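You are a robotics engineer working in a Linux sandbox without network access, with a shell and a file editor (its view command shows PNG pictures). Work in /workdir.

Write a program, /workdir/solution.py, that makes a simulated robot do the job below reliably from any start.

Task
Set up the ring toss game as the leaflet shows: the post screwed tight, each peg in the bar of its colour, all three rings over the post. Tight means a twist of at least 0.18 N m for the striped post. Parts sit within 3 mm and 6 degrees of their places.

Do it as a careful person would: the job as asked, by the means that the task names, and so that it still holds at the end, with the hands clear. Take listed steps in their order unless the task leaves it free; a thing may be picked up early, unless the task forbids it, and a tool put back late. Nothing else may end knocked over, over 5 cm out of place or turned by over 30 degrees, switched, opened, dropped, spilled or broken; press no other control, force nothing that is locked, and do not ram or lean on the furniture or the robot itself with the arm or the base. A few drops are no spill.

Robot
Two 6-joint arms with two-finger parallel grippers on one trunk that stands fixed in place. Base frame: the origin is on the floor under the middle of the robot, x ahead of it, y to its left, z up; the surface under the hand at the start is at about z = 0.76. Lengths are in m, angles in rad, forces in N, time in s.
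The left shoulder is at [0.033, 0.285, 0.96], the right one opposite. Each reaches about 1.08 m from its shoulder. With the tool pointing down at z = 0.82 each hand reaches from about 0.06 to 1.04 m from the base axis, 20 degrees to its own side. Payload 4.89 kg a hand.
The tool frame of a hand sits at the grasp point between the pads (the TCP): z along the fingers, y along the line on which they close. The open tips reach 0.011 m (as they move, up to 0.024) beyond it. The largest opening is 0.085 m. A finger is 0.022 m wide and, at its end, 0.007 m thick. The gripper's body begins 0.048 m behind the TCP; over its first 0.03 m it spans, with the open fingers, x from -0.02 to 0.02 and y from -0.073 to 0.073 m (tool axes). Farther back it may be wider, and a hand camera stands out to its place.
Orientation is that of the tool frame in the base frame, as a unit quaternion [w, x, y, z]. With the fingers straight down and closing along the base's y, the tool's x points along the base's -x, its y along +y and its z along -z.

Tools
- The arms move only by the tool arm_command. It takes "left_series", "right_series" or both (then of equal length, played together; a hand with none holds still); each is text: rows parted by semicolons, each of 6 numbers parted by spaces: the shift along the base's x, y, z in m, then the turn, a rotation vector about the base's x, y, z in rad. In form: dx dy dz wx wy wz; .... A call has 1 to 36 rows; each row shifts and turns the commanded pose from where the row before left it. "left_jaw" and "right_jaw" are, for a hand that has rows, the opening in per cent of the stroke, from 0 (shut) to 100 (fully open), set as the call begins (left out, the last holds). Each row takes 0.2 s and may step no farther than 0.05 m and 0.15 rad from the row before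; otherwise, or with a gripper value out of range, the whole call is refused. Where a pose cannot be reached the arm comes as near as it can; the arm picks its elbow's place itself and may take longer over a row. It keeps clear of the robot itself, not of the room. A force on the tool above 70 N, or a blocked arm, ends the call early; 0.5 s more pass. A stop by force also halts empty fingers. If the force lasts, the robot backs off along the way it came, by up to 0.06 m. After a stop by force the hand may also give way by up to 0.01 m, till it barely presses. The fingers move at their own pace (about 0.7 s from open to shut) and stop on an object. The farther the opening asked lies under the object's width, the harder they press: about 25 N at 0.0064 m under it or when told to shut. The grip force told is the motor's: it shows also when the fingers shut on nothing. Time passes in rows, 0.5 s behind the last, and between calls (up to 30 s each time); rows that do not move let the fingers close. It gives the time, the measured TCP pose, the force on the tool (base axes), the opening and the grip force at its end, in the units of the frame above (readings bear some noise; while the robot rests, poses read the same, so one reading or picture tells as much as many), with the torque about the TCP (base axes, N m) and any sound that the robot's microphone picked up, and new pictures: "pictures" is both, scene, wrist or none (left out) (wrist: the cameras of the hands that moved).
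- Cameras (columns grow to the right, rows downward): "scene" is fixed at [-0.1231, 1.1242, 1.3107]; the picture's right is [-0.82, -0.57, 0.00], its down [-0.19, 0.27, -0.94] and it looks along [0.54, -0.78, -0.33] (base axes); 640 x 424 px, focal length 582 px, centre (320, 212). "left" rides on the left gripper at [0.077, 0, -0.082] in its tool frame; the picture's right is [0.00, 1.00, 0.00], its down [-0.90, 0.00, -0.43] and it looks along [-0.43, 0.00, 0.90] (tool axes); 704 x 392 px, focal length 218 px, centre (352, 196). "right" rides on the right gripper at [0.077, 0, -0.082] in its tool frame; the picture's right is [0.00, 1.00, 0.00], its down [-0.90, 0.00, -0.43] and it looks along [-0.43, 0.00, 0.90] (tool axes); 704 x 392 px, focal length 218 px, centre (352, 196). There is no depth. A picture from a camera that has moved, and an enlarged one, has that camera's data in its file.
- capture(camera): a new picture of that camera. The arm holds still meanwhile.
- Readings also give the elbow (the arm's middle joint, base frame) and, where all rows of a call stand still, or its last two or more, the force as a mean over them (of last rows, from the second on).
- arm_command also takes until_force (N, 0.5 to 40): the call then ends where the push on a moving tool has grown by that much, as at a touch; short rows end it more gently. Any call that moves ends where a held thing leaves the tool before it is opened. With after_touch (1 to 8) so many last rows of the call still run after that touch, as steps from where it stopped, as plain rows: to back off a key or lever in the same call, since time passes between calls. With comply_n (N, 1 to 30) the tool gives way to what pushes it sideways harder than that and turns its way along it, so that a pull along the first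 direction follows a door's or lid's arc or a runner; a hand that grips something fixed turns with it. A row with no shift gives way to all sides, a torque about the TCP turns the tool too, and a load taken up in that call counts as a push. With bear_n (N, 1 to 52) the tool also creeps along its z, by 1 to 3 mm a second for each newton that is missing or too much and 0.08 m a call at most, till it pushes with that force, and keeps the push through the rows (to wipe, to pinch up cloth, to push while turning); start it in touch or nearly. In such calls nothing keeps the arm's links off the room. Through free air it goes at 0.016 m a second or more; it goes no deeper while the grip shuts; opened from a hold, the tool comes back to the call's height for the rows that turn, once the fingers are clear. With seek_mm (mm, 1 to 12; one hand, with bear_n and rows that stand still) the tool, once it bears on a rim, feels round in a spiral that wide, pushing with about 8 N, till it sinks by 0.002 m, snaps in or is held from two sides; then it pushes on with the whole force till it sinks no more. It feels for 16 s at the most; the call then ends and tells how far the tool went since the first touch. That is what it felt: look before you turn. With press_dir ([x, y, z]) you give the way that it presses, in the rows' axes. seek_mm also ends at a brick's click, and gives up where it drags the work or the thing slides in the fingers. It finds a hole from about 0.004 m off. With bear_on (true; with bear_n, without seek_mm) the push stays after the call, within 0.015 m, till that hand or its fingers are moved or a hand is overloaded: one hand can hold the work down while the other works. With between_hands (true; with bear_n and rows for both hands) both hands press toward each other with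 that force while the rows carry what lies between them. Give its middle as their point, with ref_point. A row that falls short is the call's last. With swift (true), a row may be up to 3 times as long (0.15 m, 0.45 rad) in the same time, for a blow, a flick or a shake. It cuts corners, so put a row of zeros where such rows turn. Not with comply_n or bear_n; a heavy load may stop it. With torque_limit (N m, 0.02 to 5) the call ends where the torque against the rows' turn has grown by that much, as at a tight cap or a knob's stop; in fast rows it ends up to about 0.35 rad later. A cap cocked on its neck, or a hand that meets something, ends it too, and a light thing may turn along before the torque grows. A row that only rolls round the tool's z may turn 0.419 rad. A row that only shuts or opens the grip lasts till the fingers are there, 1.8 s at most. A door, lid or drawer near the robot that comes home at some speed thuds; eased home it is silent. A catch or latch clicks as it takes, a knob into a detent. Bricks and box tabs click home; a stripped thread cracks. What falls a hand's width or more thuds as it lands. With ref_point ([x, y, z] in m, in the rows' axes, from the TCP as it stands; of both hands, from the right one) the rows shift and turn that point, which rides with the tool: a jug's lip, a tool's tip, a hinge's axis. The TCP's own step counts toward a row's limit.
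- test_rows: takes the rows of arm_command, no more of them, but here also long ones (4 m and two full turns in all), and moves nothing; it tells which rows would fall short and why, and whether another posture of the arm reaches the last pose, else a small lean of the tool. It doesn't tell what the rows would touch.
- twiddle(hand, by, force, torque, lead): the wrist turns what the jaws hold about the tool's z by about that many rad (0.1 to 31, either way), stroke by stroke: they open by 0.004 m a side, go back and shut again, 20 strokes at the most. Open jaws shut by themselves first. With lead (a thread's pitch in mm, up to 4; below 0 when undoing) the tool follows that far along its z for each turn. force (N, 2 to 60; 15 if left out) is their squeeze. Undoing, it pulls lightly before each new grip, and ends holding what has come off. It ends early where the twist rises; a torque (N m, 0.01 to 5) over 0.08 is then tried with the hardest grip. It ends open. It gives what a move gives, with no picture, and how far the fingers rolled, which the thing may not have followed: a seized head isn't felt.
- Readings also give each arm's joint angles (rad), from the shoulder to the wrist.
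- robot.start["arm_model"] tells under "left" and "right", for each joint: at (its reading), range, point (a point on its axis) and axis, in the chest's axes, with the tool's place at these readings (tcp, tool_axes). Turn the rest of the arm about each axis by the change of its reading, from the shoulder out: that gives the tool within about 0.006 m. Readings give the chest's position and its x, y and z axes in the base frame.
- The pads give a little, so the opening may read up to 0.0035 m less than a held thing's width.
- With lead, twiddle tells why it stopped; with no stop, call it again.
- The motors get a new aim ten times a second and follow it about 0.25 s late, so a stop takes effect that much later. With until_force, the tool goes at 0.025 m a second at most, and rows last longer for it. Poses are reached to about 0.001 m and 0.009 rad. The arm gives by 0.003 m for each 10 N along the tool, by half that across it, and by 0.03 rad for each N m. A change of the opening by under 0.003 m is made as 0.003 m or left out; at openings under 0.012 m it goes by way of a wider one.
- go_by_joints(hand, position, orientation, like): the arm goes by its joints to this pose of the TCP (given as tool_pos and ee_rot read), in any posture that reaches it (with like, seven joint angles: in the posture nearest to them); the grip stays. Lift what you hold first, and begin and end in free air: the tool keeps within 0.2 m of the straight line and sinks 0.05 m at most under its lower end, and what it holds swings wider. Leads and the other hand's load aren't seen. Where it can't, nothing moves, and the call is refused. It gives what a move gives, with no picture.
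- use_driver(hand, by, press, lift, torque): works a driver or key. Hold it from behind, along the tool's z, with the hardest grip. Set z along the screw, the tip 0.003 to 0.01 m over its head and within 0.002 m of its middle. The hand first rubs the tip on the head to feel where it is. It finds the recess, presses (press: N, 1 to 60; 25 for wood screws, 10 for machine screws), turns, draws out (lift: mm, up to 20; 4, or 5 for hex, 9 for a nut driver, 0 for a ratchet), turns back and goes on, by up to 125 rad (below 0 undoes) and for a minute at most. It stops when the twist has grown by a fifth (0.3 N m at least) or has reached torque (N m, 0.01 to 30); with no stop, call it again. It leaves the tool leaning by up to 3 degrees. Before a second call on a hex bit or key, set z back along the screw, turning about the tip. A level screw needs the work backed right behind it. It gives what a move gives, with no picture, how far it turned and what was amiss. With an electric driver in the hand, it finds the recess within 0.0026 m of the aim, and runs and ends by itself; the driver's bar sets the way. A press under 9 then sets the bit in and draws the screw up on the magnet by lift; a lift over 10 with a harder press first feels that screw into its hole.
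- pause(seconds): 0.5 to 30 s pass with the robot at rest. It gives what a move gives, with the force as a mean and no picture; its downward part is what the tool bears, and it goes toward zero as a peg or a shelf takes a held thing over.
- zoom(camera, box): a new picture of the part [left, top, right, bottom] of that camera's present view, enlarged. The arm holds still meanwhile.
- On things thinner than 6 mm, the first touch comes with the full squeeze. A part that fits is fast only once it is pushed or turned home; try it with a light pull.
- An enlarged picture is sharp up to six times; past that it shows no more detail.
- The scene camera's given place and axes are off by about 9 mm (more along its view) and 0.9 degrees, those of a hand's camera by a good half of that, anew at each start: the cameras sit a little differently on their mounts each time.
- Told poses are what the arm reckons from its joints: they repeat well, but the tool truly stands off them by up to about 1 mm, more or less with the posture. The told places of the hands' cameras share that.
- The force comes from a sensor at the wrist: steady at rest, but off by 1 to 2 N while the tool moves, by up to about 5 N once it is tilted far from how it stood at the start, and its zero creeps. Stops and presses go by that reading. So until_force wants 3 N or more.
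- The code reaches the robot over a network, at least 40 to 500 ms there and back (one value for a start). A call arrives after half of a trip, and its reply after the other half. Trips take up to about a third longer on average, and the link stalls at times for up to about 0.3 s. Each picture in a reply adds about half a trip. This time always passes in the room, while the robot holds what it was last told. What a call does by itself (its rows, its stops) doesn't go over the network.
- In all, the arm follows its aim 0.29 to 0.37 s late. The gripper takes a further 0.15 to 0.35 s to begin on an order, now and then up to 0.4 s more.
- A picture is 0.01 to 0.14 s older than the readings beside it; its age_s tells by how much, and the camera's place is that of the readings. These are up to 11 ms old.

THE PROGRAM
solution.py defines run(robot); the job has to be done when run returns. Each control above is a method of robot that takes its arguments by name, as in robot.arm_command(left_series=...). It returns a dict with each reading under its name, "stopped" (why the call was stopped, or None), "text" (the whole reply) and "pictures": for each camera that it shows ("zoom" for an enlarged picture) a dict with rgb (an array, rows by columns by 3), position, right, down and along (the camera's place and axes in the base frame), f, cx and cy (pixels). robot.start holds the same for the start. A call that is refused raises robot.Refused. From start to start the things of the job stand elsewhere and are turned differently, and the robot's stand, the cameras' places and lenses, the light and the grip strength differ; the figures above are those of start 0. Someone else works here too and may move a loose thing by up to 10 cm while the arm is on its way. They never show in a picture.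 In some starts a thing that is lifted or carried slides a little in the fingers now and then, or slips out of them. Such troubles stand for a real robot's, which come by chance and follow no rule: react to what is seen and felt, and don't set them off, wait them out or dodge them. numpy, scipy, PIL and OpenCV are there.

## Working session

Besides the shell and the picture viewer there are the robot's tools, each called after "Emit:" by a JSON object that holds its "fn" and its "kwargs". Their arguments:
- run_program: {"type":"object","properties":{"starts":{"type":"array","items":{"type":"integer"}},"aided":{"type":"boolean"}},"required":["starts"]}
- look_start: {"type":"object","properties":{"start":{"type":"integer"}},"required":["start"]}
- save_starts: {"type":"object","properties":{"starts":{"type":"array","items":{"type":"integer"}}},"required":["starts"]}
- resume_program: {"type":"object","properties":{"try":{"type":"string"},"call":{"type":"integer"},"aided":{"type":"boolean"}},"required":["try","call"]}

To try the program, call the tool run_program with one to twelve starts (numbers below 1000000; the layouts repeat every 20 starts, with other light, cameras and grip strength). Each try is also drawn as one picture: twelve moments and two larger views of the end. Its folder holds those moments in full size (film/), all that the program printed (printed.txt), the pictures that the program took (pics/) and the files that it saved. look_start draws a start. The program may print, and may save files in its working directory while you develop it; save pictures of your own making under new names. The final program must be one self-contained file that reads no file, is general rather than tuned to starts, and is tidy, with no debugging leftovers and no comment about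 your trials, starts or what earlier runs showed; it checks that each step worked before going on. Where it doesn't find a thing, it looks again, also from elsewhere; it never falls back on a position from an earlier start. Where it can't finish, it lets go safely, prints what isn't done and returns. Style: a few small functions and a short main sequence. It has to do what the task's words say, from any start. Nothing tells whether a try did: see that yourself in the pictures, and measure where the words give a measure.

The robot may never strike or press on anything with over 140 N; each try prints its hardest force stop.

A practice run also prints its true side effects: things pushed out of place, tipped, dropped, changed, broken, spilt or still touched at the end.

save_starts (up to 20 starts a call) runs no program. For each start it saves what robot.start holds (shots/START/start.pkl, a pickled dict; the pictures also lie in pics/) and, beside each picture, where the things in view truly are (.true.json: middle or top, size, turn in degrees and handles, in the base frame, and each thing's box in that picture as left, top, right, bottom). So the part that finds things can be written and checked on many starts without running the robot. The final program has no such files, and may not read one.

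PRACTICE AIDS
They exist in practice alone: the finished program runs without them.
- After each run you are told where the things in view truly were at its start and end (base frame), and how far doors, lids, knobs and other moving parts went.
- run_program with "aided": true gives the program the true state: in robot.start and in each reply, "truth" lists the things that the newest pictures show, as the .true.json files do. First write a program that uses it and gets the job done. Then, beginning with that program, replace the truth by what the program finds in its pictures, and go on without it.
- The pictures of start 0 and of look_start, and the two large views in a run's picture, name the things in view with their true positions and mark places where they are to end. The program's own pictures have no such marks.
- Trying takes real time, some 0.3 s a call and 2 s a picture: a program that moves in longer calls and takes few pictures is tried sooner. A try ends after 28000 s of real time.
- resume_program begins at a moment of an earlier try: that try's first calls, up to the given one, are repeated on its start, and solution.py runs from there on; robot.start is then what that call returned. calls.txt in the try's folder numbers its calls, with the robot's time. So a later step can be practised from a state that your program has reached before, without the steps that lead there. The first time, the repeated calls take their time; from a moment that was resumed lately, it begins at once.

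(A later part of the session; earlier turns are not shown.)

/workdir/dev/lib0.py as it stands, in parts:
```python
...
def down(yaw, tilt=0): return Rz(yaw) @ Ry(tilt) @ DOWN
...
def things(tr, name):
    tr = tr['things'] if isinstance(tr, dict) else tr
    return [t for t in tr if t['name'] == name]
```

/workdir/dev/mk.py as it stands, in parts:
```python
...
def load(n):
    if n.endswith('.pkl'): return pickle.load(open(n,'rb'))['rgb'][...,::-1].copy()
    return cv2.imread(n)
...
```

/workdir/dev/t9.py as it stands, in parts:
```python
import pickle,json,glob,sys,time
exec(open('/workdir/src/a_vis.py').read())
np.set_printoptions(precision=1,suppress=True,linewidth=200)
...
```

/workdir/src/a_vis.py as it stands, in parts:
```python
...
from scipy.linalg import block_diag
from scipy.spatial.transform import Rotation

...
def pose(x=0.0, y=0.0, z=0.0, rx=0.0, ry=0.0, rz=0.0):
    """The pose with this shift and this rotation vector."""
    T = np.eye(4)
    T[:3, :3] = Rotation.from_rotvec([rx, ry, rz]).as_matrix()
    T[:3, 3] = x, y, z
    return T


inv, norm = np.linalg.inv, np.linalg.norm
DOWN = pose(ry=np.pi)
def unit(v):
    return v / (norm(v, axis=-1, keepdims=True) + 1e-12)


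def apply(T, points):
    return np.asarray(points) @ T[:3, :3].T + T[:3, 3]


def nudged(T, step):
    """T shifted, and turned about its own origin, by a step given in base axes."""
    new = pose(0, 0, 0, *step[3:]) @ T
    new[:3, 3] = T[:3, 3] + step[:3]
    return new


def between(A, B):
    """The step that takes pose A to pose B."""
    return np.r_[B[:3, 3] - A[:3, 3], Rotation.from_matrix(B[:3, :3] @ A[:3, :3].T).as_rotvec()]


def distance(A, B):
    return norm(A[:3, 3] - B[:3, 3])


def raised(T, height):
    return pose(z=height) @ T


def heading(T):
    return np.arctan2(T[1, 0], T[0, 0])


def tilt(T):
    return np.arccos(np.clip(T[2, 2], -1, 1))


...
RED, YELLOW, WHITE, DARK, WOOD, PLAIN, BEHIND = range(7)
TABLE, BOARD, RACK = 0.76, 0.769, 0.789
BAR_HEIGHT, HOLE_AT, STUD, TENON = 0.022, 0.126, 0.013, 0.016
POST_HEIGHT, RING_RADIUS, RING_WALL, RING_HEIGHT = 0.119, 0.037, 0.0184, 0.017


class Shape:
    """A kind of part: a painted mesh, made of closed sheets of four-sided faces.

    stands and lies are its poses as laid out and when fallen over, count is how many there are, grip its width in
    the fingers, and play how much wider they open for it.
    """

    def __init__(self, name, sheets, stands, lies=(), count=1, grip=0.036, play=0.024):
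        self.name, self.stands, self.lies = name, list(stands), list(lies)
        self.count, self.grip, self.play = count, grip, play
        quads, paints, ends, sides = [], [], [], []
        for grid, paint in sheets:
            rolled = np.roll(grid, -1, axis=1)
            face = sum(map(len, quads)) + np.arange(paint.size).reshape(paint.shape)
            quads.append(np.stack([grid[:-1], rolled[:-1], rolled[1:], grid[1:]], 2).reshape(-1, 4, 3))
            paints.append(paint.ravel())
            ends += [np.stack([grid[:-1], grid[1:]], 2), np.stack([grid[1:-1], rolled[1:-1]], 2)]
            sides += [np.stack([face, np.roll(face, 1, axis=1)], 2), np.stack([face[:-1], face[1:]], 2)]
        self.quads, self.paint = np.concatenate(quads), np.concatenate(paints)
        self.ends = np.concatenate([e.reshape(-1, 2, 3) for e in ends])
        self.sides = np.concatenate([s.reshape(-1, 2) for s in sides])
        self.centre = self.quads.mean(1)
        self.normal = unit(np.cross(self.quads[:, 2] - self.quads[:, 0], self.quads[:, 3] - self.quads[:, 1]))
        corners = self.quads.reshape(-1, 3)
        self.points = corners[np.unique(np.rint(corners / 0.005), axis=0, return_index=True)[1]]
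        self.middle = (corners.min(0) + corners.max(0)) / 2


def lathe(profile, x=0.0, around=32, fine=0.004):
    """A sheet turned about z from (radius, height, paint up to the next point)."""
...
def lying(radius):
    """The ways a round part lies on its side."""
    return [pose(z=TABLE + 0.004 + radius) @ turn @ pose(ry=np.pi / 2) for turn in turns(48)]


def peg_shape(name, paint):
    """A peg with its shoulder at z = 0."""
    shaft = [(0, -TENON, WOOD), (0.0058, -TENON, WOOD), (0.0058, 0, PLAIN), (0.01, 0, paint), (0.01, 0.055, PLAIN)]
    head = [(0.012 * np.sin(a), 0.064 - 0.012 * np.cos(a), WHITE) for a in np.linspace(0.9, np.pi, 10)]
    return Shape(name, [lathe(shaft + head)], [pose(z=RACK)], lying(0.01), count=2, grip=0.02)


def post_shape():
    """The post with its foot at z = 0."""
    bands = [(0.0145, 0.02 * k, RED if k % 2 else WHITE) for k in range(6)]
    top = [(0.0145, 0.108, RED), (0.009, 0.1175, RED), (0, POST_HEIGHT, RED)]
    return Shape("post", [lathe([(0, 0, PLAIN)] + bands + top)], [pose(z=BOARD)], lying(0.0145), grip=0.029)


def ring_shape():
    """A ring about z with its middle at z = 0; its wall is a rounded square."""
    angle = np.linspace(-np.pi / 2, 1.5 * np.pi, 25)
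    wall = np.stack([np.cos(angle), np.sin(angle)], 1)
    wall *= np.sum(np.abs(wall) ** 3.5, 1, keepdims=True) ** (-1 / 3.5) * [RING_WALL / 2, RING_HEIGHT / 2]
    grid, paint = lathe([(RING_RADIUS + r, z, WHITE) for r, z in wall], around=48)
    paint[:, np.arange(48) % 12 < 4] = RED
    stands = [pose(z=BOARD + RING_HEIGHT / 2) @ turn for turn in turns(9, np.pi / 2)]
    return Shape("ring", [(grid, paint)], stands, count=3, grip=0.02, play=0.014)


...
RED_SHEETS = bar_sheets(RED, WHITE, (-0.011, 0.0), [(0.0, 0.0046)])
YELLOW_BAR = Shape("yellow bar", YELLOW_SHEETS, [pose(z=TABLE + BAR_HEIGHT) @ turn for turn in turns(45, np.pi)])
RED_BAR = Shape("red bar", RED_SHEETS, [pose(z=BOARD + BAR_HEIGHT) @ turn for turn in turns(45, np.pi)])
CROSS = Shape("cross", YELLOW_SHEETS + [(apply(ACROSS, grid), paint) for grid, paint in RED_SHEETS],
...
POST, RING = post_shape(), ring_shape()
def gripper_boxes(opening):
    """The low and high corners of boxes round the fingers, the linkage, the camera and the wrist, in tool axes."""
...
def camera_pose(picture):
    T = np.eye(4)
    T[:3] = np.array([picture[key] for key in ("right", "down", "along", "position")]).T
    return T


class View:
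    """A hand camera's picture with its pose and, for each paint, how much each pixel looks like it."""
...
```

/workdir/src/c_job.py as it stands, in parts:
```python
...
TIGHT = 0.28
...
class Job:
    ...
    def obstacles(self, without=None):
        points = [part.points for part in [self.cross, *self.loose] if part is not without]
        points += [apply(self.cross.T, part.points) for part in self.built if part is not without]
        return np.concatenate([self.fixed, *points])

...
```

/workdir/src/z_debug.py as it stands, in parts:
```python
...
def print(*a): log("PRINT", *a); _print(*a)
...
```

Emit:
{"fn": "resume_program", "kwargs": {"try": "012_start0", "call": 204}}

```text
start 0: the program ran to its end; ended at 577 s after 4 calls; force stops 0; side effects: toss ring is still touched; picture: runs/013_start0/film.png
truly, at the start (base frame, m): yellow base bar middle [0.64, 0.038, 0.777], turned 171.0 degrees; red cross bar middle [0.642, 0.409, 0.78], turned -49.0 degrees; red peg middle [0.577, -0.166, 0.818], turned -90.0 degrees; yellow peg middle [0.577, -0.232, 0.818], turned -90.0 degrees; yellow peg middle [0.577, -0.298, 0.818], turned -90.0 degrees; red peg middle [0.577, -0.364, 0.818], turned -90.0 degrees; lifebuoy ring middle [0.708, 0.483, 0.777], turned -91.0 degrees; lifebuoy ring middle [0.726, -0.195, 0.777], turned -155.0 degrees; lifebuoy ring middle [0.699, -0.408, 0.776], turned 112.0 degrees; striped post middle [0.574, 0.341, 0.828], turned -91.0 degrees; peg board middle [0.662, -0.265, 0.774], turned -90.0 degrees; striped menu card middle [0.877, -0.404, 0.799], turned -121.0 degrees; wrapped lifebuoy biscuit middle [0.894, -0.537, 0.831], turned -119.0 degrees; bar board middle [0.642, 0.409, 0.771], turned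 -91.0 degrees; wrapped lifebuoy biscuit middle [0.895, -0.536, 0.813], turned -122.0 degrees; wrapped whale biscuit middle [0.954, -0.435, 0.831], turned -119.0 degrees
truly, at the end (base frame, m): yellow base bar middle [0.64, 0.038, 0.778], turned 170.0 degrees; red cross bar middle [0.64, 0.038, 0.771], turned -55.0 degrees; red peg middle [0.713, -0.065, 0.811], turned -84.0 degrees; yellow peg middle [0.537, -0.034, 0.812], turned -41.0 degrees; yellow peg middle [0.743, 0.111, 0.812], turned -131.0 degrees; red peg middle [0.568, 0.141, 0.811], turned -86.0 degrees; lifebuoy ring middle [0.708, 0.483, 0.777], turned -91.0 degrees; lifebuoy ring middle [0.622, 0.029, 0.917], turned 164.0 degrees; lifebuoy ring middle [0.699, -0.408, 0.776], turned 112.0 degrees; striped post middle [0.64, 0.038, 0.841], turned -109.0 degrees; bar board middle [0.642, 0.409, 0.771], turned -91.0 degrees; ring toss leaflet middle [0.92, 0.03, 0.893], turned -90.0 degrees; peg board middle [0.662, -0.265, 0.774], turned -90.0 degrees; wrapped whale biscuit middle [0.847, 0.597, 0.813], turned -54.0 degrees; side plate middle [0.63, 0.79, 0.77], turned -90.0 degrees; wrapped whale biscuit middle [0.849, 0.598, 0.795], turned -56.0 degrees
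{'stopped': None, 'right_tool_pos': [0.5962, 0.0368, 0.9476], 'right_ee_rot': [-0.317, 0.839, 0.382, 0.222], 'right_wrist_force': [-0.8, -1.2, -1.2], 'right_mean force': [-1.02, -0.94, -1.19], 'right_torque': [0.17, -0.15, -0.07], 'right_width': 0.0192, 'right_gripper_force': 25.0, 'right_joint angles': [0.284, 0.454, 0.0, 1.864, 2.751, 0.88, 2.73], 'right_elbow': [0.2369, -0.361, 1.3421]}
right hand would fall short: row 1, 2, 3, 4, 5 (row 1: joint 6 at its end (1 is at the shoulder); short by 0.002 m and 0.471 rad; another posture of the arm reaches the last pose)
right hand would fall short: row 1, 2, 3, 4, 5 (row 1: joint 6 at its end (1 is at the shoulder); short by 0.002 m and 0.471 rad; another posture of the arm reaches the last pose)
tion.py", line 1003, in _run
    r=robot.r.arm_command(right_series="; ".join(" ".join(f"{v:.5f}" for v in row) for row in rows)); print(r['text'])
           ~~~~~~~~~~~~^^
Refused: row 1 steps farther than a row can; nothing moved
```

```bash
cd /workdir; ls shots | head -30; ls shots/0 shots/0/pics; python3 - <<'E'
import json,glob,pickle
f=glob.glob('shots/0/pics/*scene*true.json')[0]
print(json.dumps(json.load(open(f)))[:1500])
for s in range(20):
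    d=pickle.load(open(f'shots/{s}/start.pkl','rb')); print(s,d['chest position'],d['chest axes'][0],d['arm_model']['left']['point'][0],d['left_tool_pos'],d['right_tool_pos'])
E
```

```text
0
1
10
11
12
13
14
15
16
17
18
19
2
3
4
5
6
7
8
9
shots/0:
pics
start.pkl

shots/0/pics:
000_left.json
000_left.png
000_left.true.json
000_right.json
000_right.png
000_right.true.json
000_scene.json
000_scene.png
000_scene.true.json
{"time_s": 0.0, "things": [{"name": "yellow base bar", "centre": [0.64, 0.038, 0.777], "size": [0.238, 0.238, 0.035], "yaw": 171.0, "tilt": 0, "foot_top_z": [0.76, 0.795], "box": [260, 234, 383, 250]}, {"name": "red cross bar", "centre": [0.642, 0.409, 0.78], "size": [0.3, 0.036, 0.022], "yaw": -49.0, "tilt": 0, "foot_top_z": [0.769, 0.791], "box": [194, 260, 226, 341]}, {"name": "red peg", "centre": [0.577, -0.166, 0.818], "size": [0.022, 0.022, 0.091], "yaw": -90.0, "tilt": 0, "foot_top_z": [0.773, 0.864], "box": [380, 192, 390, 220]}, {"name": "yellow peg", "centre": [0.577, -0.232, 0.818], "size": [0.022, 0.022, 0.091], "yaw": -90.0, "tilt": 0, "foot_top_z": [0.773, 0.864], "box": [392, 186, 401, 214]}, {"name": "yellow peg", "centre": [0.577, -0.298, 0.818], "size": [0.022, 0.022, 0.091], "yaw": -90.0, "tilt": 0, "foot_top_z": [0.773, 0.864], "box": [404, 181, 412, 208]}, {"name": "red peg", "centre": [0.577, -0.364, 0.818], "size": [0.022, 0.022, 0.091], "yaw": -90.0, "tilt": 0, "foot_top_z": [0.773, 0.864], "box": [414, 176, 423, 202]}, {"name": "lifebuoy ring", "centre": [0.708, 0.483, 0.777], "size": [0.092, 0.092, 0.017], "yaw": -91.0, "tilt": 0, "foot_top_z": [0.769, 0.786], "box": [135, 288, 185, 317]}, {"name": "lifebuoy ring", "centre": [0.726, -0.195, 0.777], "size": [0.092, 0.092, 0.017], "yaw": -155.0, "tilt": 0, "foot_top_z": [0.769, 0.786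], "box": [327, 203, 359, 218]}, {"name": "lifebuoy ring", "centre": [0.699, -0.408, 0.776], "size": [0.092, 0.092, 0.017
0 [0.0, -0.0001, 0.9599] [1.0, 0.0, 0.0] [0.06, 0.42, 0.0] [0.5832, 0.1782, 1.0497] [0.6193, -0.3985, 1.022]
1 [0.0, 0.0, 0.96] [1.0, -0.0002, 0.0] [0.06, 0.42, 0.0] [0.5091, 0.2343, 1.101] [0.592, -0.2536, 1.0755]
2 [0.0001, 0.0, 0.9598] [1.0, -0.0002, 0.0] [0.06, 0.42, 0.0] [0.5542, 0.083, 1.1012] [0.6713, -0.4478, 1.0561]
3 [0.0001, 0.0001, 0.9597] [1.0, 0.0, 0.0] [0.06, 0.42, 0.0] [0.5466, 0.1255, 1.0548] [0.5329, -0.386, 1.0081]
4 [-0.0, -0.0001, 0.9603] [1.0, -0.0002, 0.0] [0.06, 0.42, 0.0] [0.543, 0.1406, 1.0606] [0.4825, -0.2854, 1.1056]
5 [0.0, 0.0001, 0.96] [1.0, -0.0002, 0.0] [0.06, 0.42, 0.0] [0.5398, 0.1528, 1.0984] [0.6517, -0.3591, 1.0301]
6 [0.0001, 0.0001, 0.9599] [1.0, -0.0002, 0.0] [0.06, 0.42, 0.0] [0.5478, 0.1196, 1.0992] [0.5747, -0.3575, 1.0826]
7 [-0.0, 0.0, 0.9602] [1.0, -0.0002, 0.0] [0.06, 0.42, 0.0] [0.65, 0.1935, 1.0523] [0.5242, -0.3477, 1.082]
8 [0.0, 0.0002, 0.9601] [1.0, -0.0002, 0.0] [0.06, 0.42, 0.0] [0.7105, 0.2445, 1.0042] [0.6128, -0.2851, 1.0729]
9 [0.0002, -0.0001, 0.96] [1.0, -0.0002, 0.0] [0.06, 0.42, 0.0] [0.5978, 0.2098, 1.0056] [0.5423, -0.2747, 1.0715]
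10 [-0.0, -0.0001, 0.9601] [1.0, 0.0, 0.0] [0.06, 0.42, 0.0] [0.6171, 0.0991, 1.0485] [0.5702, -0.4358, 1.0714]
11 [-0.0, -0.0001, 0.96] [1.0, 0.0, 0.0] [0.06, 0.42, 0.0] [0.5543, 0.0827, 1.0784] [0.5185, -0.3621, 1.0791]
12 [0.0, -0.0, 0.9599] [1.0, -0.0002, 0.0] [0.06, 0.42, 0.0] [0.5289, 0.1861, 1.0302] [0.5772, -0.2577, 1.0302]
13 [0.0, -0.0, 0.9601] [1.0, -0.0002, 0.0] [0.06, 0.42, 0.0] [0.5566, 0.0623, 1.0348] [0.5453, -0.4631, 1.0747]
14 [-0.0001, 0.0, 0.9601] [1.0, -0.0002, 0.0] [0.06, 0.42, 0.0] [0.5192, 0.2121, 1.1098] [0.6325, -0.2887, 1.0046]
15 [-0.0001, -0.0, 0.9599] [1.0, -0.0002, 0.0] [0.06, 0.42, 0.0] [0.5559, 0.0698, 1.0932] [0.6282, -0.357, 1.0422]
16 [0.0, 0.0002, 0.9602] [1.0, -0.0002, 0.0] [0.06, 0.42, 0.0] [0.5277, 0.1899, 1.0563] [0.5598, -0.2781, 1.0765]
17 [-0.0001, 0.0001, 0.9602] [1.0, -0.0002, 0.0] [0.06, 0.42, 0.0] [0.5501, 0.1048, 1.102] [0.5927, -0.5313, 1.0592]
18 [-0.0001, -0.0, 0.96] [1.0, 0.0, 0.0] [0.06, 0.42, 0.0] [0.5447, 0.1317, 1.1009] [0.6572, -0.38, 1.0816]
19 [0.0002, -0.0001, 0.9599] [1.0, -0.0002, 0.0] [0.06, 0.42, 0.0] [0.5438, 0.137, 1.1038] [0.5673, -0.366, 1.1053]
```

```bash
cd /workdir; python3 - <<'E'
import json,glob,pickle,numpy as np
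for s in range(20):
    T={}
    for f in glob.glob(f'shots/{s}/pics/*true.json'):
        for t in json.load(open(f))['things']: T[(t['name'],tuple(t['centre']))]=t
    g=lambda n:[t for t in T.values() if t['name']==n]
    y=g('yellow base bar')[0]; c=np.array(y['centre'][:2])
    pegs=g('red peg')+g('yellow peg'); side=np.sign(np.mean([p['centre'][1] for p in pegs])-c[1])
    post=g('striped post'); ps=np.sign(post[0]['centre'][1]-c[1]) if post else -side
    B=lambda sd:np.array([0.06,0.42*sd])
    # bar direction from bounding sizes is ambiguous; use yaw+45
    out=[]
    for k in range(4):
        a=np.radians(y['yaw']+45+90*k); h=c+0.126*np.array([np.cos(a),np.sin(a)]); out.append(np.linalg.norm(h-B(side)))
    print(s,c,y['yaw'],'rack',side,'holes',np.round(sorted(out),3),'centre',[round(np.linalg.norm(c-B(k)),3) for k in (ps,-ps)],'pegs',[p['centre'][:2] for p in pegs][:1],'spacing',np.round(np.diff(sorted(p['centre'][1] for p in pegs)),3),'far ring',round(max(np.linalg.norm(np.array(r['centre'][:2])-B(np.sign(r['centre'][1]-c[1]))) for r in g('lifebuoy ring')),2))
E
```

```text
0 [0.64  0.038] 171.0 rack -1.0 holes [0.613 0.745 0.755 0.865] centre [np.float64(0.694), np.float64(0.739)] pegs [[0.577, -0.166]] spacing [0.066 0.066 0.066] far ring 0.7
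1 [0.71  0.089] 172.0 rack -1.0 holes [0.7   0.833 0.837 0.952] centre [np.float64(0.729), np.float64(0.826)] pegs [[0.63, -0.119]] spacing [0.066 0.066 0.066] far ring 0.72
2 [ 0.71  -0.083] -91.0 rack -1.0 holes [0.612 0.707 0.778 0.854] centre [np.float64(0.822), np.float64(0.732)] pegs [[0.614, -0.273]] spacing [0.066 0.066 0.066] far ring 0.71
3 [ 0.732 -0.024] 81.0 rack -1.0 holes [0.655 0.778 0.802 0.906] centre [np.float64(0.805), np.float64(0.78)] pegs [[0.672, -0.234]] spacing [0.066 0.066 0.066] far ring 0.75
4 [0.776 0.024] -94.0 rack -1.0 holes [0.718 0.832 0.872 0.967] centre [np.float64(0.818), np.float64(0.842)] pegs [[0.669, -0.205]] spacing [0.066 0.066 0.066] far ring 0.76
5 [ 0.747 -0.027] -91.0 rack -1.0 holes [0.67  0.77  0.831 0.914] centre [np.float64(0.82), np.float64(0.791)] pegs [[0.675, -0.224]] spacing [0.066 0.066 0.066] far ring 0.76
6 [ 0.618 -0.014] -83.0 rack -1.0 holes [0.57  0.667 0.735 0.812] centre [np.float64(0.707), np.float64(0.69)] pegs [[0.533, -0.233]] spacing [0.066 0.066 0.066] far ring 0.61
7 [ 0.605 -0.025] -91.0 rack -1.0 holes [0.549 0.667 0.702 0.798] centre [np.float64(0.704), np.float64(0.673)] pegs [[0.519, -0.208]] spacing [0.066 0.066 0.066] far ring 0.62
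8 [0.749 0.048] 12.0 rack -1.0 holes [0.718 0.793 0.889 0.95 ] centre [np.float64(0.783), np.float64(0.833)] pegs [[0.656, -0.189]] spacing [0.066 0.066 0.066] far ring 0.77
9 [0.71  0.003] -102.0 rack -1.0 holes [0.65  0.786 0.786 0.902] centre [np.float64(0.772), np.float64(0.776)] pegs [[0.624, -0.23]] spacing [0.066 0.065 0.066] far ring 0.72
10 [ 0.747 -0.073] -88.0 rack -1.0 holes [0.653 0.736 0.822 0.889] centre [np.float64(0.846), np.float64(0.77)] pegs [[0.658, -0.362]] spacing [0.065 0.066 0.066] far ring 0.77
11 [ 0.614 -0.038] -80.0 rack -1.0 holes [0.557 0.64  0.727 0.792] centre [np.float64(0.719), np.float64(0.673)] pegs [[0.529, -0.264]] spacing [0.066 0.066 0.066] far ring 0.64
12 [0.764 0.054] -88.0 rack -1.0 holes [0.727 0.829 0.886 0.972] centre [np.float64(0.793), np.float64(0.849)] pegs [[0.682, -0.177]] spacing [0.065 0.066 0.065] far ring 0.77
13 [ 0.692 -0.047] -91.0 rack -1.0 holes [0.612 0.715 0.773 0.857] centre [np.float64(0.786), np.float64(0.734)] pegs [[0.615, -0.272]] spacing [0.066 0.066 0.066] far ring 0.71
14 [0.744 0.082] -92.0 rack -1.0 holes [0.723 0.843 0.872 0.974] centre [np.float64(0.763), np.float64(0.848)] pegs [[0.655, -0.14]] spacing [0.066 0.066 0.066] far ring 0.76
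15 [ 0.656 -0.022] -90.0 rack -1.0 holes [0.594 0.703 0.752 0.841] centre [np.float64(0.742), np.float64(0.717)] pegs [[0.561, -0.285]] spacing [0.066 0.066 0.066] far ring 0.67
16 [ 0.709 -0.012] -169.0 rack -1.0 holes [0.653 0.725 0.826 0.883] centre [np.float64(0.78), np.float64(0.767)] pegs [[0.627, -0.216]] spacing [0.066 0.066 0.066] far ring 0.71
17 [ 0.67  -0.079] -174.0 rack -1.0 holes [0.584 0.662 0.755 0.817] centre [np.float64(0.788), np.float64(0.699)] pegs [[0.558, -0.293]] spacing [0.065 0.066 0.065] far ring 0.67
18 [ 0.595 -0.015] 79.0 rack -1.0 holes [0.545 0.676 0.689 0.797] centre [np.float64(0.69), np.float64(0.671)] pegs [[0.504, -0.236]] spacing [0.066 0.066 0.066] far ring 0.62
19 [0.732 0.042] -87.0 rack -1.0 holes [0.694 0.796 0.854 0.938] centre [np.float64(0.771), np.float64(0.815)] pegs [[0.62, -0.196]] spacing [0.065 0.066 0.066] far ring 0.72
```

```bash
cd /workdir; grep -E "INSPECT|hang_ring|push_ring" runs/012_start17/printed.txt | cut -c1-150 | head -40; grep -E "INSPECT" runs/012_start7/printed.txt runs/012_start0/printed.txt runs/012_start8/printed.txt | cut -c1-170; grep -n "hang_ring" -A22 runs/012_start17/printed.txt | cut -c1-200 | head -50
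```

```text
[54 130s]    INSPECT red bar [ 0.1  0.   0.2  0.  -0.1 -0. ] [0.26 0.32 0.09 0.87 0.86]
[88 365s]    INSPECT post [ 0.1  0.   0.3 -0.1 -0.1 -0. ] [0.29 0.31 0.25 0.77 0.76]
[115 424s]    INSPECT yellow peg [ 0.1 -0.5  0.2 -0.1 -0.1 -0. ] [0.43 0.44 0.3  0.87 0.85]
[138 478s]    INSPECT yellow peg [ 0.1  0.3  0.4 -0.1 -0.1 -0. ] [0.35 0.49 0.25 0.86 0.85]
[167 530s]    INSPECT red peg [ 0.3 -0.2  0.3 -0.1 -0.1  0. ] [0.25 0.28 0.24 0.71 0.71]
[194 586s]    INSPECT red peg [ 0.3  0.1 -0.  -0.1 -0.1  0. ] [0.31 0.38 0.35 0.66 0.66]
[194 586s] hang_ring ring
[217 644s]    INSPECT ring [ 4.  -3.7  0.9 -0.1 -0.1 -0. ] [0.69 0.66 0.67 0.64 0.08]
[217 644s] push_ring ring 
[228 670s]    INSPECT ring [ 1.9 -1.1  0.9 -0.1 -0.1 -0. ] [0.63 0.62 0.7  0.62 0.08]
[228 670s] push_ring ring 
[239 696s]    INSPECT ring [ 1.  -0.7  1.1 -0.1 -0.1 -0. ] [0.62 0.62 0.62 0.61 0.09]
[239 696s] hang_ring ring
[262 756s]    INSPECT ring [ 3.6 -4.5  1.  -0.1 -0.1  0. ] [0.67 0.64 0.64 0.67 0.22]
[262 756s] push_ring ring 
[273 782s]    INSPECT ring [ 1.3 -0.5  0.6 -0.1 -0.1 -0. ] [0.64 0.63 0.64 0.63 0.07]
[273 782s] hang_ring ring
[297 843s]    INSPECT ring [-5.9  4.4  0.9 -0.1 -0.1 -0. ] [0.69 0.69 0.69 0.67 0.06]
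[297 843s] push_ring ring 
[308 868s]    INSPECT ring [-2.3  1.8  1.3 -0.1 -0.1  0. ] [0.7  0.66 0.69 0.67 0.09]
[308 868s] push_ring ring 
[319 892s]    INSPECT ring [-1.5  1.   1.3 -0.1 -0.1  0. ] [0.64 0.62 0.63 0.62 0.1 ]
[319 892s] push_ring ring 
[330 916s]    INSPECT ring [-1.6  1.   1.3 -0.2 -0.1 -0. ] [0.67 0.65 0.66 0.65 0.09]
[330 916s] push_ring ring 
[341 940s]    INSPECT ring [-1.5  1.   1.2 -0.2 -0.1  0. ] [0.68 0.64 0.68 0.64 0.09]
[341 940s] push_ring ring 
[353 963s] hang_ring ring
[357 972s]    INSPECT ring [-1.5  0.9  1.  -0.2 -0.1  0. ] [0.65 0.64 0.64 0.64 0.07]
[357 972s] push_ring ring 
[368 996s]    INSPECT ring [-1.5  1.1  1.4 -0.2 -0.1  0. ] [0.66 0.65 0.66 0.64 0.12]
[368 996s] push_ring ring 
[379 1020s]    INSPECT ring [-1.6  1.   1.1 -0.2 -0.1  0. ] [0.66 0.69 0.66 0.68 0.11]
[379 1020s] push_ring ring 
[390 1044s]    INSPECT ring [-1.5  1.1  1.3 -0.2 -0.1  0. ] [0.68 0.67 0.68 0.67 0.1 ]
[390 1044s] push_ring ring 
[401 1068s]    INSPECT ring [-1.5  1.   1.3 -0.2 -0.1  0. ] [0.67 0.65 0.66 0.64 0.1 ]
[401 1068s] push_ring ring 
[413 1092s] hang_ring ring
[417 1100s]    INSPECT ring [-1.5  1.   1.2 -0.2 -0.1 -0. ] [0.67 0.67 0.67 0.67 0.09]
runs/012_start7/printed.txt:[55 154s]    INSPECT red bar [-0.  -0.1  0.2  0.  -0.  -0. ] [0.3  0.29 0.1  0.85 0.85]
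runs/012_start7/printed.txt:[93 396s]    INSPECT post [ 0.2  0.3  0.4 -0.1  0.1  0. ] [0.27 0.32 0.25 0.8  0.77]
runs/012_start7/printed.txt:[119 456s]    INSPECT yellow peg [ 0.2  0.1  0.6 -0.   0.1  0. ] [0.35 0.39 0.24 0.84 0.84]
runs/012_start7/printed.txt:[144 513s]    INSPECT yellow peg [ 0.3 -0.1  0.7 -0.1  0.1  0. ] [0.32 0.3  0.16 0.71 0.69]
runs/012_start7/printed.txt:[169 571s]    INSPECT red peg [-0.1 -0.   0.3 -0.1  0.1 -0. ] [0.44 0.24 0.17 0.73 0.73]
runs/012_start7/printed.txt:[194 625s]    INSPECT red peg [ 0.1 -0.   0.1 -0.1  0.1 -0. ] [0.24 0.35 0.16 0.77 0.78]
runs/012_start0/printed.txt:[55 122s]    INSPECT red bar [-0.2 -0.4  0.1  0.   0.   0. ] [0.34 0.28 0.   0.89 0.89]
runs/012_start0/printed.txt:[90 355s]    INSPECT post [-0.1  0.1  0.4  0.1  0.  -0. ] [0.26 0.34 0.25 0.81 0.82]
runs/012_start0/printed.txt:[119 410s]    INSPECT yellow peg [ 0.4  0.2  0.1  0.2  0.  -0. ] [0.36 0.37 0.33 0.68 0.68]
runs/012_start0/printed.txt:[146 458s]    INSPECT yellow peg [-0.2  0.2  0.4  0.1  0.1 -0. ] [0.31 0.43 0.17 0.86 0.83]
runs/012_start0/printed.txt:[169 499s]    INSPECT red peg [ 0.2  0.4 -0.3  0.1  0.1  0. ] [0.21 0.23 0.24 0.57 0.57]
runs/012_start0/printed.txt:[192 544s]    INSPECT red peg [ 0.1 -0.2  0.3  0.1  0.1  0. ] [0.31 0.38 0.34 0.64 0.63]
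runs/012_start8/printed.txt:[57 149s]    INSPECT red bar [-0.3 -0.3  0.   0.   0.   0. ] [0.3  0.34 0.15 0.89 0.89]
runs/012_start8/printed.txt:[89 388s]    INSPECT post [ 0.1  0.1  0.1  0.1  0.1 -0. ] [0.26 0.31 0.23 0.77 0.8 ]
runs/012_start8/printed.txt:[119 455s]    INSPECT yellow peg [-0.3  0.1  0.4  0.1  0.2 -0. ] [0.38 0.46 0.35 0.7  0.71]
119:[194 586s] hang_ring ring
120-[196 591s]    part ring 61 [ 0.7124 -0.2957  0.7781] 0.0 [0.71 0.71]
121-[196 591s]    best [ 0.7495 -0.3039  0.7971  0.7854  0.0119  0.     -1.5557] 0.0255
122-[199 600s]    part ring 62 [ 0.7126 -0.2958  0.7775] 0.0 [0.73 0.71]
123-[201 604s]    part ring 63 [ 0.7126 -0.2958  0.7776] 0.0 [0.68 0.57]
124-[202 607s]     arm_command r {'right_jaw': 0.0} [0.7514, -0.3046, 0.7971] 0.0203 [0.1, -3.4, 1.3] 42.2  
125-[203 609s]    best [ 0.7071 -0.0783  0.8099  0.7604  0.1928  0.     -1.3304] -0.0051
126-[207 617s]    fit see_cross cross [64] [ 0.6686 -0.0792  0.7824] [-0.1 -1.1  0.2  0.  -0.   0.1] 0.49
127-[207 617s]    held 64 [ 0.1  1.1 -2.3 -0.   0.1 -0. ] [0.58 0.66 0.61 0.14 0.16 0.21 0.45 0.58 0.24]
128-[209 619s]    fit see_cross cross [65] [ 0.6689 -0.0787  0.7825] [ 0.2  0.4  0.1  0.  -0.  -0.1] 0.52
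129-[209 619s]    held 65 [-0.  -0.1  0.1 -0.  -0.   0. ] [0.57 0.65 0.6  0.13 0.13 0.2  0.43 0.58 0.26]
130-[209 619s]    seat [ 0.7119 -0.0776  0.8085  0.7595  0.1935  0.     -1.3292] [   0.2    0.1 -130.8    0.1   -0.1    0. ]
131-[210 626s]     arm_command r {'until_force': 5} [0.7126, -0.0774, 0.8106] 0.0203 [0.5, -4.1, 1.8] 41.5 row 8 (right hand): TOUCH 
132-[217 644s]    fit see_cross cross [66, 67] [ 0.6678 -0.0786  0.7824] [-1.1  0.1 -0.1  0.   0.  -0. ] 0.51
133-[217 644s]    INSPECT ring [ 4.  -3.7  0.9 -0.1 -0.1 -0. ] [0.69 0.66 0.67 0.64 0.08]
134-[217 644s] push_ring ring 
135-[217 644s]    best [ 0.7293 -0.0696  0.8124 -0.0439  0.2993  0.      0.1452] 0.0089
136-[220 654s]    fit see_cross cross [68] [ 0.6679 -0.0784  0.7827] [ 0.1  0.2  0.3  0.  -0.   0.1] 0.49
137-[228 670s]    fit see_cross cross [69, 70] [ 0.6677 -0.0786  0.7825] [-0.1 -0.1 -0.1 -0.   0.  -0.1] 0.52
138-[228 670s]    INSPECT ring [ 1.9 -1.1  0.9 -0.1 -0.1 -0. ] [0.63 0.62 0.7  0.62 0.08]
139-[228 670s] push_ring ring 
140-[228 670s]    best [ 0.7255 -0.0556  0.8125 -0.1114  0.2811  0.      0.3787] 0.0042
141-[231 680s]    fit see_cross cross [71] [ 0.6678 -0.0787  0.7826] [ 0.1 -0.1  0.1  0.  -0.  -0.1] 0.47
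--
144:[239 696s] hang_ring ring
145-[241 702s]    part ring 74 [ 0.689  -0.4872  0.7781] 0.0 [0.74 0.73]
146-[241 702s]    best [ 0.7265 -0.4935  0.7971  0.7835  0.0534  0.     -1.5029] 0.0445
147-[244 711s]    part ring 75 [ 0.6892 -0.4874  0.7772] 0.0 [0.73 0.7 ]
148-[246 715s]    part ring 76 [ 0.6893 -0.4874  0.7774] 0.0 [0.68 0.58]
149-[247 718s]     arm_command r {'right_jaw': 0.0} [0.7276, -0.4932, 0.7968] 0.0203 [-0.1, -3.9, 1.6] 41.5  
150-[248 720s]    best [ 0.7053 -0.0786  0.8268  0.7644  0.1927  0.     -1.3316] -0.0058
151-[252 730s]    fit see_cross cross [77] [ 0.6679 -0.0794  0.7824] [ 0.2 -0.6 -0.1 -0.  -0.  -0.1] 0.5
152-[252 730s]    held 77 [ 0.4  0.6 -1.8  0.   0.1 -0. ] [0.81 0.79 0.78 0.23 0.08 0.22 0.59 0.51 0.27]
153-[254 732s]    fit see_cross cross [78] [ 0.6678 -0.0793  0.7824] [-0.1  0.1  0.1 -0.  -0.   0.1] 0.53
154-[254 732s]    held 78 [ 0.  -0.   0.1  0.  -0.   0. ] [0.76 0.78 0.76 0.21 0.09 0.22 0.56 0.54 0.28]
155-[254 732s]    seat [ 0.7106 -0.0782  0.8252  0.7635  0.1934  0.     -1.3301] [  -0.2   -0.3 -113.7    0.3   -0.1    0. ]
156-[255 738s]     arm_command r {'until_force': 5} [0.7118, -0.0788, 0.8271] 0.0203 [0.6, -4.8, 2.5] 41.8 row 8 (right hand): TOUCH 
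157-[262 756s]    fit see_cross cross [79, 80] [ 0.6669 -0.0788  0.7824] [-0.8  0.5 -0.1 -0.   0.  -0.1] 0.51
158-[262 756s]    INSPECT ring [ 3.6 -4.5  1.  -0.1 -0.1  0. ] [0.67 0.64 0.64 0.67 0.22]
159-[262 756s] push_ring ring 
160-[262 756s]    best [ 0.7291 -0.0787  0.8294 -0.0011  0.3024  0.      0.0011] 0.0116
161-[265 765s]    fit see_cross cross [81] [ 0.6674 -0.0788  0.7825] [ 0.5  0.   0.2  0.  -0.   0. ] 0.56
162-[273 782s]    fit see_cross cross [82, 83] [ 0.667  -0.0788  0.7823] [-0.4 -0.1 -0.2 -0.  -0.  -0. ] 0.51
163-[273 782s]    INSPECT ring [ 1.3 -0.5  0.6 -0.1 -0.1 -0. ] [0.64 0.63 0.64 0.63 0.07]
164:[273 782s] hang_ring ring
165-[276 791s]    part ring 84 [0.7003 0.367  0.7775] 0.0 [0.72 0.71]
166-[276 791s]    best [ 0.6634  0.3762  0.7965 -0.7853  0.0091  0.      1.5597] 0.0494
167-[279 800s]    part ring 85 [0.7003 0.3672 0.7769] 0.0 [0.69 0.7 ]
168-[281 804s]    part ring 86 [0.7004 0.3672 0.777 ] 0.0 [0.68 0.66]
169-[282 807s]     arm_command l {'left_jaw': 0.0} [0.6641, 0.3755, 0.7962] 0.0207 [0.4, -0.3, -0.8] 41.7  
```

```bash
cd /workdir; cp -r src /tmp/src_v1; cat > src/b_hand.py <<'E'


# ---------------------------------------------------------------- hands

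CAMERA = pose(0.077, 0, -0.0812, ry=-0.4446) @ pose(rz=np.pi / 2)
ARM_LENGTH, WRIST_OFFSET, WRIST_LINK, TOOL_LENGTH = 0.817, 0.1333, 0.1, 0.242
OPEN, TOUCH = 0.085, 5


class Trouble(Exception):
    """A step did not work out."""


def box_gap(boxes, frame, points):
    """The least distance from the points to boxes that ride with this frame; below 0 where one is inside."""
    beyond = np.abs(apply(inv(frame), points)[:, None] - boxes.mean(1)) - (boxes[:, 1] - boxes[:, 0]) / 2
    return np.min(norm(np.maximum(beyond, 0), axis=2) + np.minimum(beyond.max(2), 0), initial=1.0)


class Hand:
    """One arm with its gripper and camera. Its tool pose is kept in the frame of its pictures.

    load is the part in its fingers, held that part's pose in the tool, and taken the same as it was gripped.
    """

    def __init__(self, robot, side):
        self.robot, self.side, self.sign = robot, side, 1 if side == "left" else -1
        self.shoulder = np.add(robot.start["chest position"], robot.start["arm_model"][side]["point"][0])
        self.lens, self.mount, self.bias = robot.start["pictures"][side], np.eye(4), np.zeros(6)
        self.load = self.taken = self.held = None
        self.read(robot.start)

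    def read(self, reply):
        w, *xyz = reply[self.side + "_ee_rot"]
        self.reading = pose(*reply[self.side + "_tool_pos"], *Rotation.from_quat([*xyz, w]).as_rotvec())
        self.tool, self.width = nudged(self.reading, self.bias), reply[self.side + "_width"]
        return reply["stopped"]

    def posture(self, tool):
        """For a tool pose: where the wrist's three joints are, the last joint's turn, and the arm's stretch (up to 1)."""
        wrist = apply(tool, [0, 0, -TOOL_LENGTH]) - self.shoulder
        bearing = np.arctan2(wrist[1], wrist[0]) + self.sign * np.arcsin(WRIST_OFFSET / norm(wrist[:2]))
        across = pose(rz=bearing)[:3, 1]
        link = unit(np.cross(tool[:3, 2], across))
        joints = np.cumsum([wrist, -WRIST_LINK * link, self.sign * WRIST_OFFSET * across], 0)
        return joints + self.shoulder, np.arctan2(*-link @ tool[:3, 1::-1]), norm(joints[2]) / ARM_LENGTH

    def attitude(self, tool):
        """A tool pose as its place, its lean from straight down (a rotation vector) and its yaw as the wrist winds."""
        lean = unit(np.cross([0, 0, -1], tool[:3, 2])) * tilt(tool @ DOWN)
        yaw = heading(pose(0, 0, 0, *-lean) @ tool @ DOWN)
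        return np.r_[tool[:3, 3], lean, yaw + 2 * np.pi * np.rint((self.posture(tool)[1] - yaw) / (2 * np.pi))]

    def over(self, x, y, height, yaw=0.0):
        """The pose this high over the table with the fingers down, or as near to that as the arm reaches."""
        tool = pose(x, y, TABLE + height, rz=yaw) @ DOWN
        while self.posture(tool)[2] > 0.97:
            tool[:2, 3] += 0.01 * (self.shoulder[:2] - tool[:2, 3])
        return tool

    def clearance(self, tool, opening, obstacles):
        """How far the gripper and the wrist stay off the obstacles and the boards."""
        boxes, joints = gripper_boxes(opening), self.posture(tool)[0]
        lowest = min(np.min(boxes[8:] * tool[2, :3], 1).sum(1).min() + tool[2, 3], joints[:, 2].min() - 0.07)
        near = obstacles[norm(obstacles - apply(tool, [0, 0, -0.1]), axis=1) < 0.16]
        return min(box_gap(boxes, tool, near), cdist(joints, obstacles).min() - 0.07, lowest - BOARD)

    def merit(self, tool, opening, obstacles):
        """How well a tool pose suits: room round it and above it, easy reach, little turn, and little lean, outward."""
        gap = min(self.clearance(raised(tool, height), opening, obstacles) for height in (0, 0.03, 0.06))
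        _, roll, stretch = self.posture(raised(tool, TABLE + 0.22 - tool[2, 3]))
        ease = 0.006 * tool[:2, 2] @ [0.4, -0.9 * self.sign] - 0.01 * tilt(tool @ DOWN) - 0.002 * abs(heading(tool @ DOWN))
        return min(gap, 0.015) + ease - max(stretch - 0.97, 0) - (abs(roll) > 2.8) - (stretch > 0.99)

    def best(self, tools, opening, obstacles):
        """The tool pose that suits best, and its merit."""
        return max(((tool, self.merit(tool, opening, obstacles)) for tool in tools), key=lambda option: option[1])

    def path(self, goal, shares):
        """Poses on the way to the goal."""
        start, end = self.attitude(self.tool), self.attitude(goal)
        return [pose(*at[:6]) @ pose(rz=at[6]) @ DOWN for at in start + np.outer(shares, end - start)]

    def play(self, rows, jaw=None, **options):
        """Runs the rows, with the jaw's opening in m. Tells why they were stopped, if they were."""
        options[self.side + "_series"] = "; ".join(" ".join(f"{v:.5f}" for v in row) for row in rows)
        if jaw is not None:
            options[self.side + "_jaw"] = float(100 * jaw / OPEN)
        stopped = self.read(self.robot.arm_command(**options))
        if self.load and (self.width < self.load.shape.grip - 0.006 or "left the" in (stopped or "")):
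            lost, self.load = self.load, None
            raise Trouble(f"the {lost.shape.name} slipped out of the fingers")
        return stopped

    def stay(self, jaw=None, **options):
        return self.play(np.zeros((4, 6)), jaw, **options)

    def go(self, goal, jaw=None, **options):
        """Eases the tool to the goal. With until_force it tells whether it touched; any other stop is trouble."""
        for _ in range(2):
            poses = self.path(goal, np.linspace(0, 1, 11))
            pace = 10 * norm(np.reshape([*map(between, poses, poses[1:])], (-1, 2, 3)), axis=2) / [0.035, 0.13]
            poses = self.path(goal, (1 - np.cos(np.linspace(0, np.pi, int(3 + np.pi / 2 * pace.max())))) / 2)
            rows = [*map(between, poses, poses[1:]), np.zeros(6)]
            for k in range(0, len(rows), 36):
                stopped = self.play(rows[k:k + 36], jaw, **options)
                if stopped and options:
                    return True
                if stopped:
                    raise Trouble(f"the {self.side} arm was {stopped}")
            if distance(self.tool, goal) < 0.004:
                return False
        raise Trouble(f"the {self.side} hand does not get where it should")

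    def reach(self, goal):
        """Goes gently to a pose close to things."""
        if self.go(goal, until_force=TOUCH) and distance(self.tool, goal) > 0.003:
            raise Trouble(f"something is in the {self.side} hand's way")

    def rise(self, height):
        self.go(raised(self.tool, height))

    def let_go(self, jaw):
        self.load = None
        self.stay(jaw)

    def screw(self):
        """Screws on what the fingers hold and lets go of it. Tells whether it came tight."""
        self.load = None
        for _ in range(4):
            stopped = self.read(self.robot.twiddle(hand=self.side, by=20, force=20, torque=TIGHT, lead=PITCH))
            if stopped:
                return "torque" in stopped
        return False

    def look(self, points=None):
        """A new view, enlarged round the points if there are any."""
        middle = np.array([self.lens["cx"], self.lens["cy"]])
        centre, half = middle, middle
        if points is not None:
            local = apply(inv(self.tool @ CAMERA @ self.mount), points)
            depth = np.maximum(local[:, 2:], 0.02)
            pixels, margin = self.lens["f"] * local[:, :2] / depth + middle, self.lens["f"] * 0.015 / depth
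            low, high = np.clip([(pixels - margin).min(0), (pixels + margin).max(0)], 0, 2 * middle)
            half = middle * np.clip(((high - low) / 2 / middle).max(), 0.25, 1)
            centre = np.clip((low + high) / 2, half, 2 * middle - half)
        box = np.rint(np.r_[centre - half, centre + half]).astype(int).tolist()
        picture = self.robot.zoom(camera=self.side, box=box)["pictures"]["zoom"]
        self.tool = camera_pose(picture) @ inv(CAMERA)
        self.bias = between(self.reading, self.tool)
        return View(picture, self.mount, self.tool, self.width)


# ---------------------------------------------------------------- parts and the ways to grip them


class Part:
    """A part with its pose: in the base frame while it is loose, in the cross's frame once it is built in."""

    def __init__(self, shape, T):
        self.shape, self.T = shape, T

    @property
    def points(self):
        return apply(self.T, self.shape.points)

    @property
    def middle(self):
        return apply(self.T, self.shape.middle)


def grips(part):
    """The tool poses in which the part can be taken, in groups that differ only by a turn about the part's axis."""
    T, shape = part.T, part.shape
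    if shape is not RING and tilt(T) > 0.6:
        flat = pose(*part.middle, rz=np.arctan2(T[1, 2], T[0, 2])) @ pose(0.015, 0, 0.028 - shape.grip / 2)
        return [[flat @ pose(ry=lean) @ turn @ DOWN] for lean in (0.95, 0.6, 0) for turn in turns(2)]
    if shape is RING:
        ways = [pose(-0.0088, side * RING_RADIUS, 0.019, ry=-np.pi / 4) @ pose(rz=np.pi) for side in (-1, 1)]
    elif shape is RED_BAR:
        ways = [pose(0.036, 0, 0.003)]
    elif shape is POST:
        ways = [pose(z=0.09)]
    else:
        ways = [pose(z=0.04, ry=-lean) for lean in (0, 0.3, 0.6)]
    groups = [[T @ turn @ way @ DOWN for turn in turns(shape.spins)] for way in ways]
    return [[tool for tool in group if tool[2, 3] > np.mean(group, 0)[2, 3] - 0.0015] for group in groups]


def steadying_grips(cross):
    """The tool poses that hold one arm of the cross, leaning away from the post."""
    return [cross @ turn @ pose(-along, 0, 0.0065, ry=-lean) @ DOWN
            for turn in turns(4) for along, lean in ((0.125, 0.45), (0.125, 0.3), (0.11, 0.35))]
E
python3 - <<'E'
import re
p='/workdir/src/a_vis.py'; s=open(p).read()
s=s.replace("from scipy.spatial.transform","from scipy.spatial.distance import cdist\nfrom scipy.spatial.transform")
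s=s.replace("POST_HEIGHT, RING_RADIUS, RING_WALL, RING_HEIGHT = 0.119, 0.037, 0.0184, 0.017\n","POST_HEIGHT, RING_RADIUS, RING_WALL, RING_HEIGHT = 0.119, 0.037, 0.0184, 0.017\nPITCH, TIGHT = 1.25, 0.28\n")
s=s.replace('''    stands and lies are its poses as laid out and when fallen over, count is how many there are, grip its width in
    the fingers, and play how much wider they open for it.
    """

    def __init__(self, name, sheets, stands, lies=(), count=1, grip=0.036, play=0.024):
        self.name, self.stands, self.lies = name, list(stands), list(lies)
        self.count, self.grip, self.play = count, grip, play
''','''    stands are its poses as laid out and lies those after a fall. count is how many there are, grip its width in the
    fingers, opening theirs to take it, and spins the number of ways round in which it may be taken and set down.
    """

    def __init__(self, name, sheets, stands, lies=(), count=1, grip=0.036, opening=0.06, spins=24):
        self.name, self.stands, self.lies = name, list(stands), list(lies)
        self.count, self.grip, self.opening, self.spins = count, grip, opening, spins
''')
s=s.replace("lying(0.01), count=2, grip=0.02)","lying(0.01), 2, grip=0.02, opening=0.044)")
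s=s.replace('''    return Shape("post", [lathe([(0, 0, PLAIN)] + bands + top)], [pose(z=BOARD)], lying(0.0145), grip=0.029)''','''    lies = lying(0.0145) + [pose(z=TABLE + BAR_HEIGHT + 0.004)]
    return Shape("post", [lathe([(0, 0, PLAIN)] + bands + top)], [pose(z=BOARD)], lies, grip=0.029, opening=0.053)''')
s=s.replace('''    return Shape("ring", [(grid, paint)], stands, count=3, grip=0.02, play=0.014)''','''    lies = [raised(T, height) for T in stands for height in (-0.009, 0.013, 0.03, 0.047)]
    return Shape("ring", [(grid, paint)], stands, lies, 3, grip=0.02, opening=0.034, spins=48)''')
s=s.replace('''RED_BAR = Shape("red bar", RED_SHEETS, [pose(z=BOARD + BAR_HEIGHT) @ turn for turn in turns(45, np.pi)])''','''RED_BAR = Shape("red bar", RED_SHEETS, [raised(T, BOARD - TABLE) for T in YELLOW_BAR.stands], YELLOW_BAR.stands, spins=2)''')
open(p,'w').write(s)
E
grep -n "screw_post" -A22 runs/012_start17/printed.txt | cut -c1-220
```

```text
25:[54 130s] screw_post post
26-[56 135s]    part post 21 [0.5695 0.2228 0.7683] 0.0 [0.75 0.75]
27-[56 135s]    best [ 0.5695  0.2228  0.8583 -0.0001  0.0003  0.     -0.0104] 0.126
28-[59 140s]    part post 22 [0.5694 0.2229 0.7692] 0.0 [0.79 0.81]
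29-[61 144s]    part post 23 [0.5692 0.2229 0.7697] 0.0 [0.82 0.81]
30-[62 147s]     arm_command l {'left_jaw': 0.0} [0.5694, 0.2233, 0.8593] 0.0289 [0.0, 0.7, -0.2] 41.7  
31-[63 149s] steady right
32-[65 154s]    fit see_cross cross [24] [ 0.6697 -0.0789  0.7821] [-0.8  0.7  0.1  0.   0.1 -0.5] 0.93
33-[65 154s]    best [ 0.5904 -0.1755  0.7888  0.3472 -0.2838  0.      0.8841] 0.0208
34-[68 161s]    fit see_cross cross [25] [ 0.6694 -0.079   0.7818] [-0.2 -0.1 -0.3  0.   0.   0.2] 0.72
35-[70 166s]     arm_command r {'right_jaw': 0.0} [0.5919, -0.1762, 0.7894] 0.0359 [-0.1, -0.2, 0.9] 41.5  
36-[70 166s]    best [ 0.6702 -0.0788  0.8712 -0.0036  0.0043  0.     -0.0683] 0.0653
37-[72 171s]    fit see_cross cross [26] [ 0.6707 -0.0794  0.7821] [ 1.3 -0.4  0.3 -0.   0.   0.1] 0.79
38-[72 171s]    held 26 [-0.4  0.   1.1  0.   0.2 -0. ] [0.67 0.53 0.69 0.56 0.4  0.16 0.3  0.31 0.26]
39-[74 173s]    fit see_cross cross [27] [ 0.6705 -0.0796  0.7822] [-0.2 -0.2  0.1 -0.   0.  -0. ] 0.8
40-[74 173s]    held 27 [-0.   0.   0.1  0.   0.   0. ] [0.66 0.53 0.68 0.54 0.14 0.16 0.25 0.3  0.22]
41-[76 175s]    fit see_cross cross [28] [ 0.6706 -0.0795  0.7823] [ 0.1  0.2  0.1 -0.   0.  -0. ] 0.81
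42-[76 175s]    held 28 [-0. -0.  0. -0. -0.  0.] [0.66 0.55 0.67 0.54 0.21 0.18 0.29 0.31 0.25]
43-[76 175s]    seat [ 0.6706 -0.0791  0.8729 -0.0043  0.0012  0.     -0.0673] [ -0.3  -0.3 -19.8  -0.   -0.4   0.1]
44-[77 177s]     arm_command l {'until_force': 5} [0.6707, -0.0791, 0.8797] 0.0289 [0.0, -1.1, 1.7] 41.9 row 3 (left hand): TOUCH 
45-[78 244s]     twiddle l {'by': 20, 'force': 20, 'torque': 0.28, 'lead': 1.25} [0.6705, -0.079, 0.8781] 0.0425 [-0.3, -0.5, -0.2] 0.1  fingers rolled: 18.85 strokes: 7
46-[79 308s]     twiddle l {'by': 20, 'force': 20, 'torque': 0.28, 'lead': 1.25} [0.6706, -0.0791, 0.8757] 0.0425 [0.4, -0.2, -1.2] 0.0  fingers rolled: 15.708 strokes: 6
47-[80 344s]     twiddle l {'by': 20, 'force': 20, 'torque': 0.28, 'lead': 1.25} [0.6708, -0.0792, 0.8757] 0.0433 [0.8, -0.6, -0.6] 0.1 the twist at the wrist rose to the torque asked for fingers rolled: 3.159 strokes: 4
```

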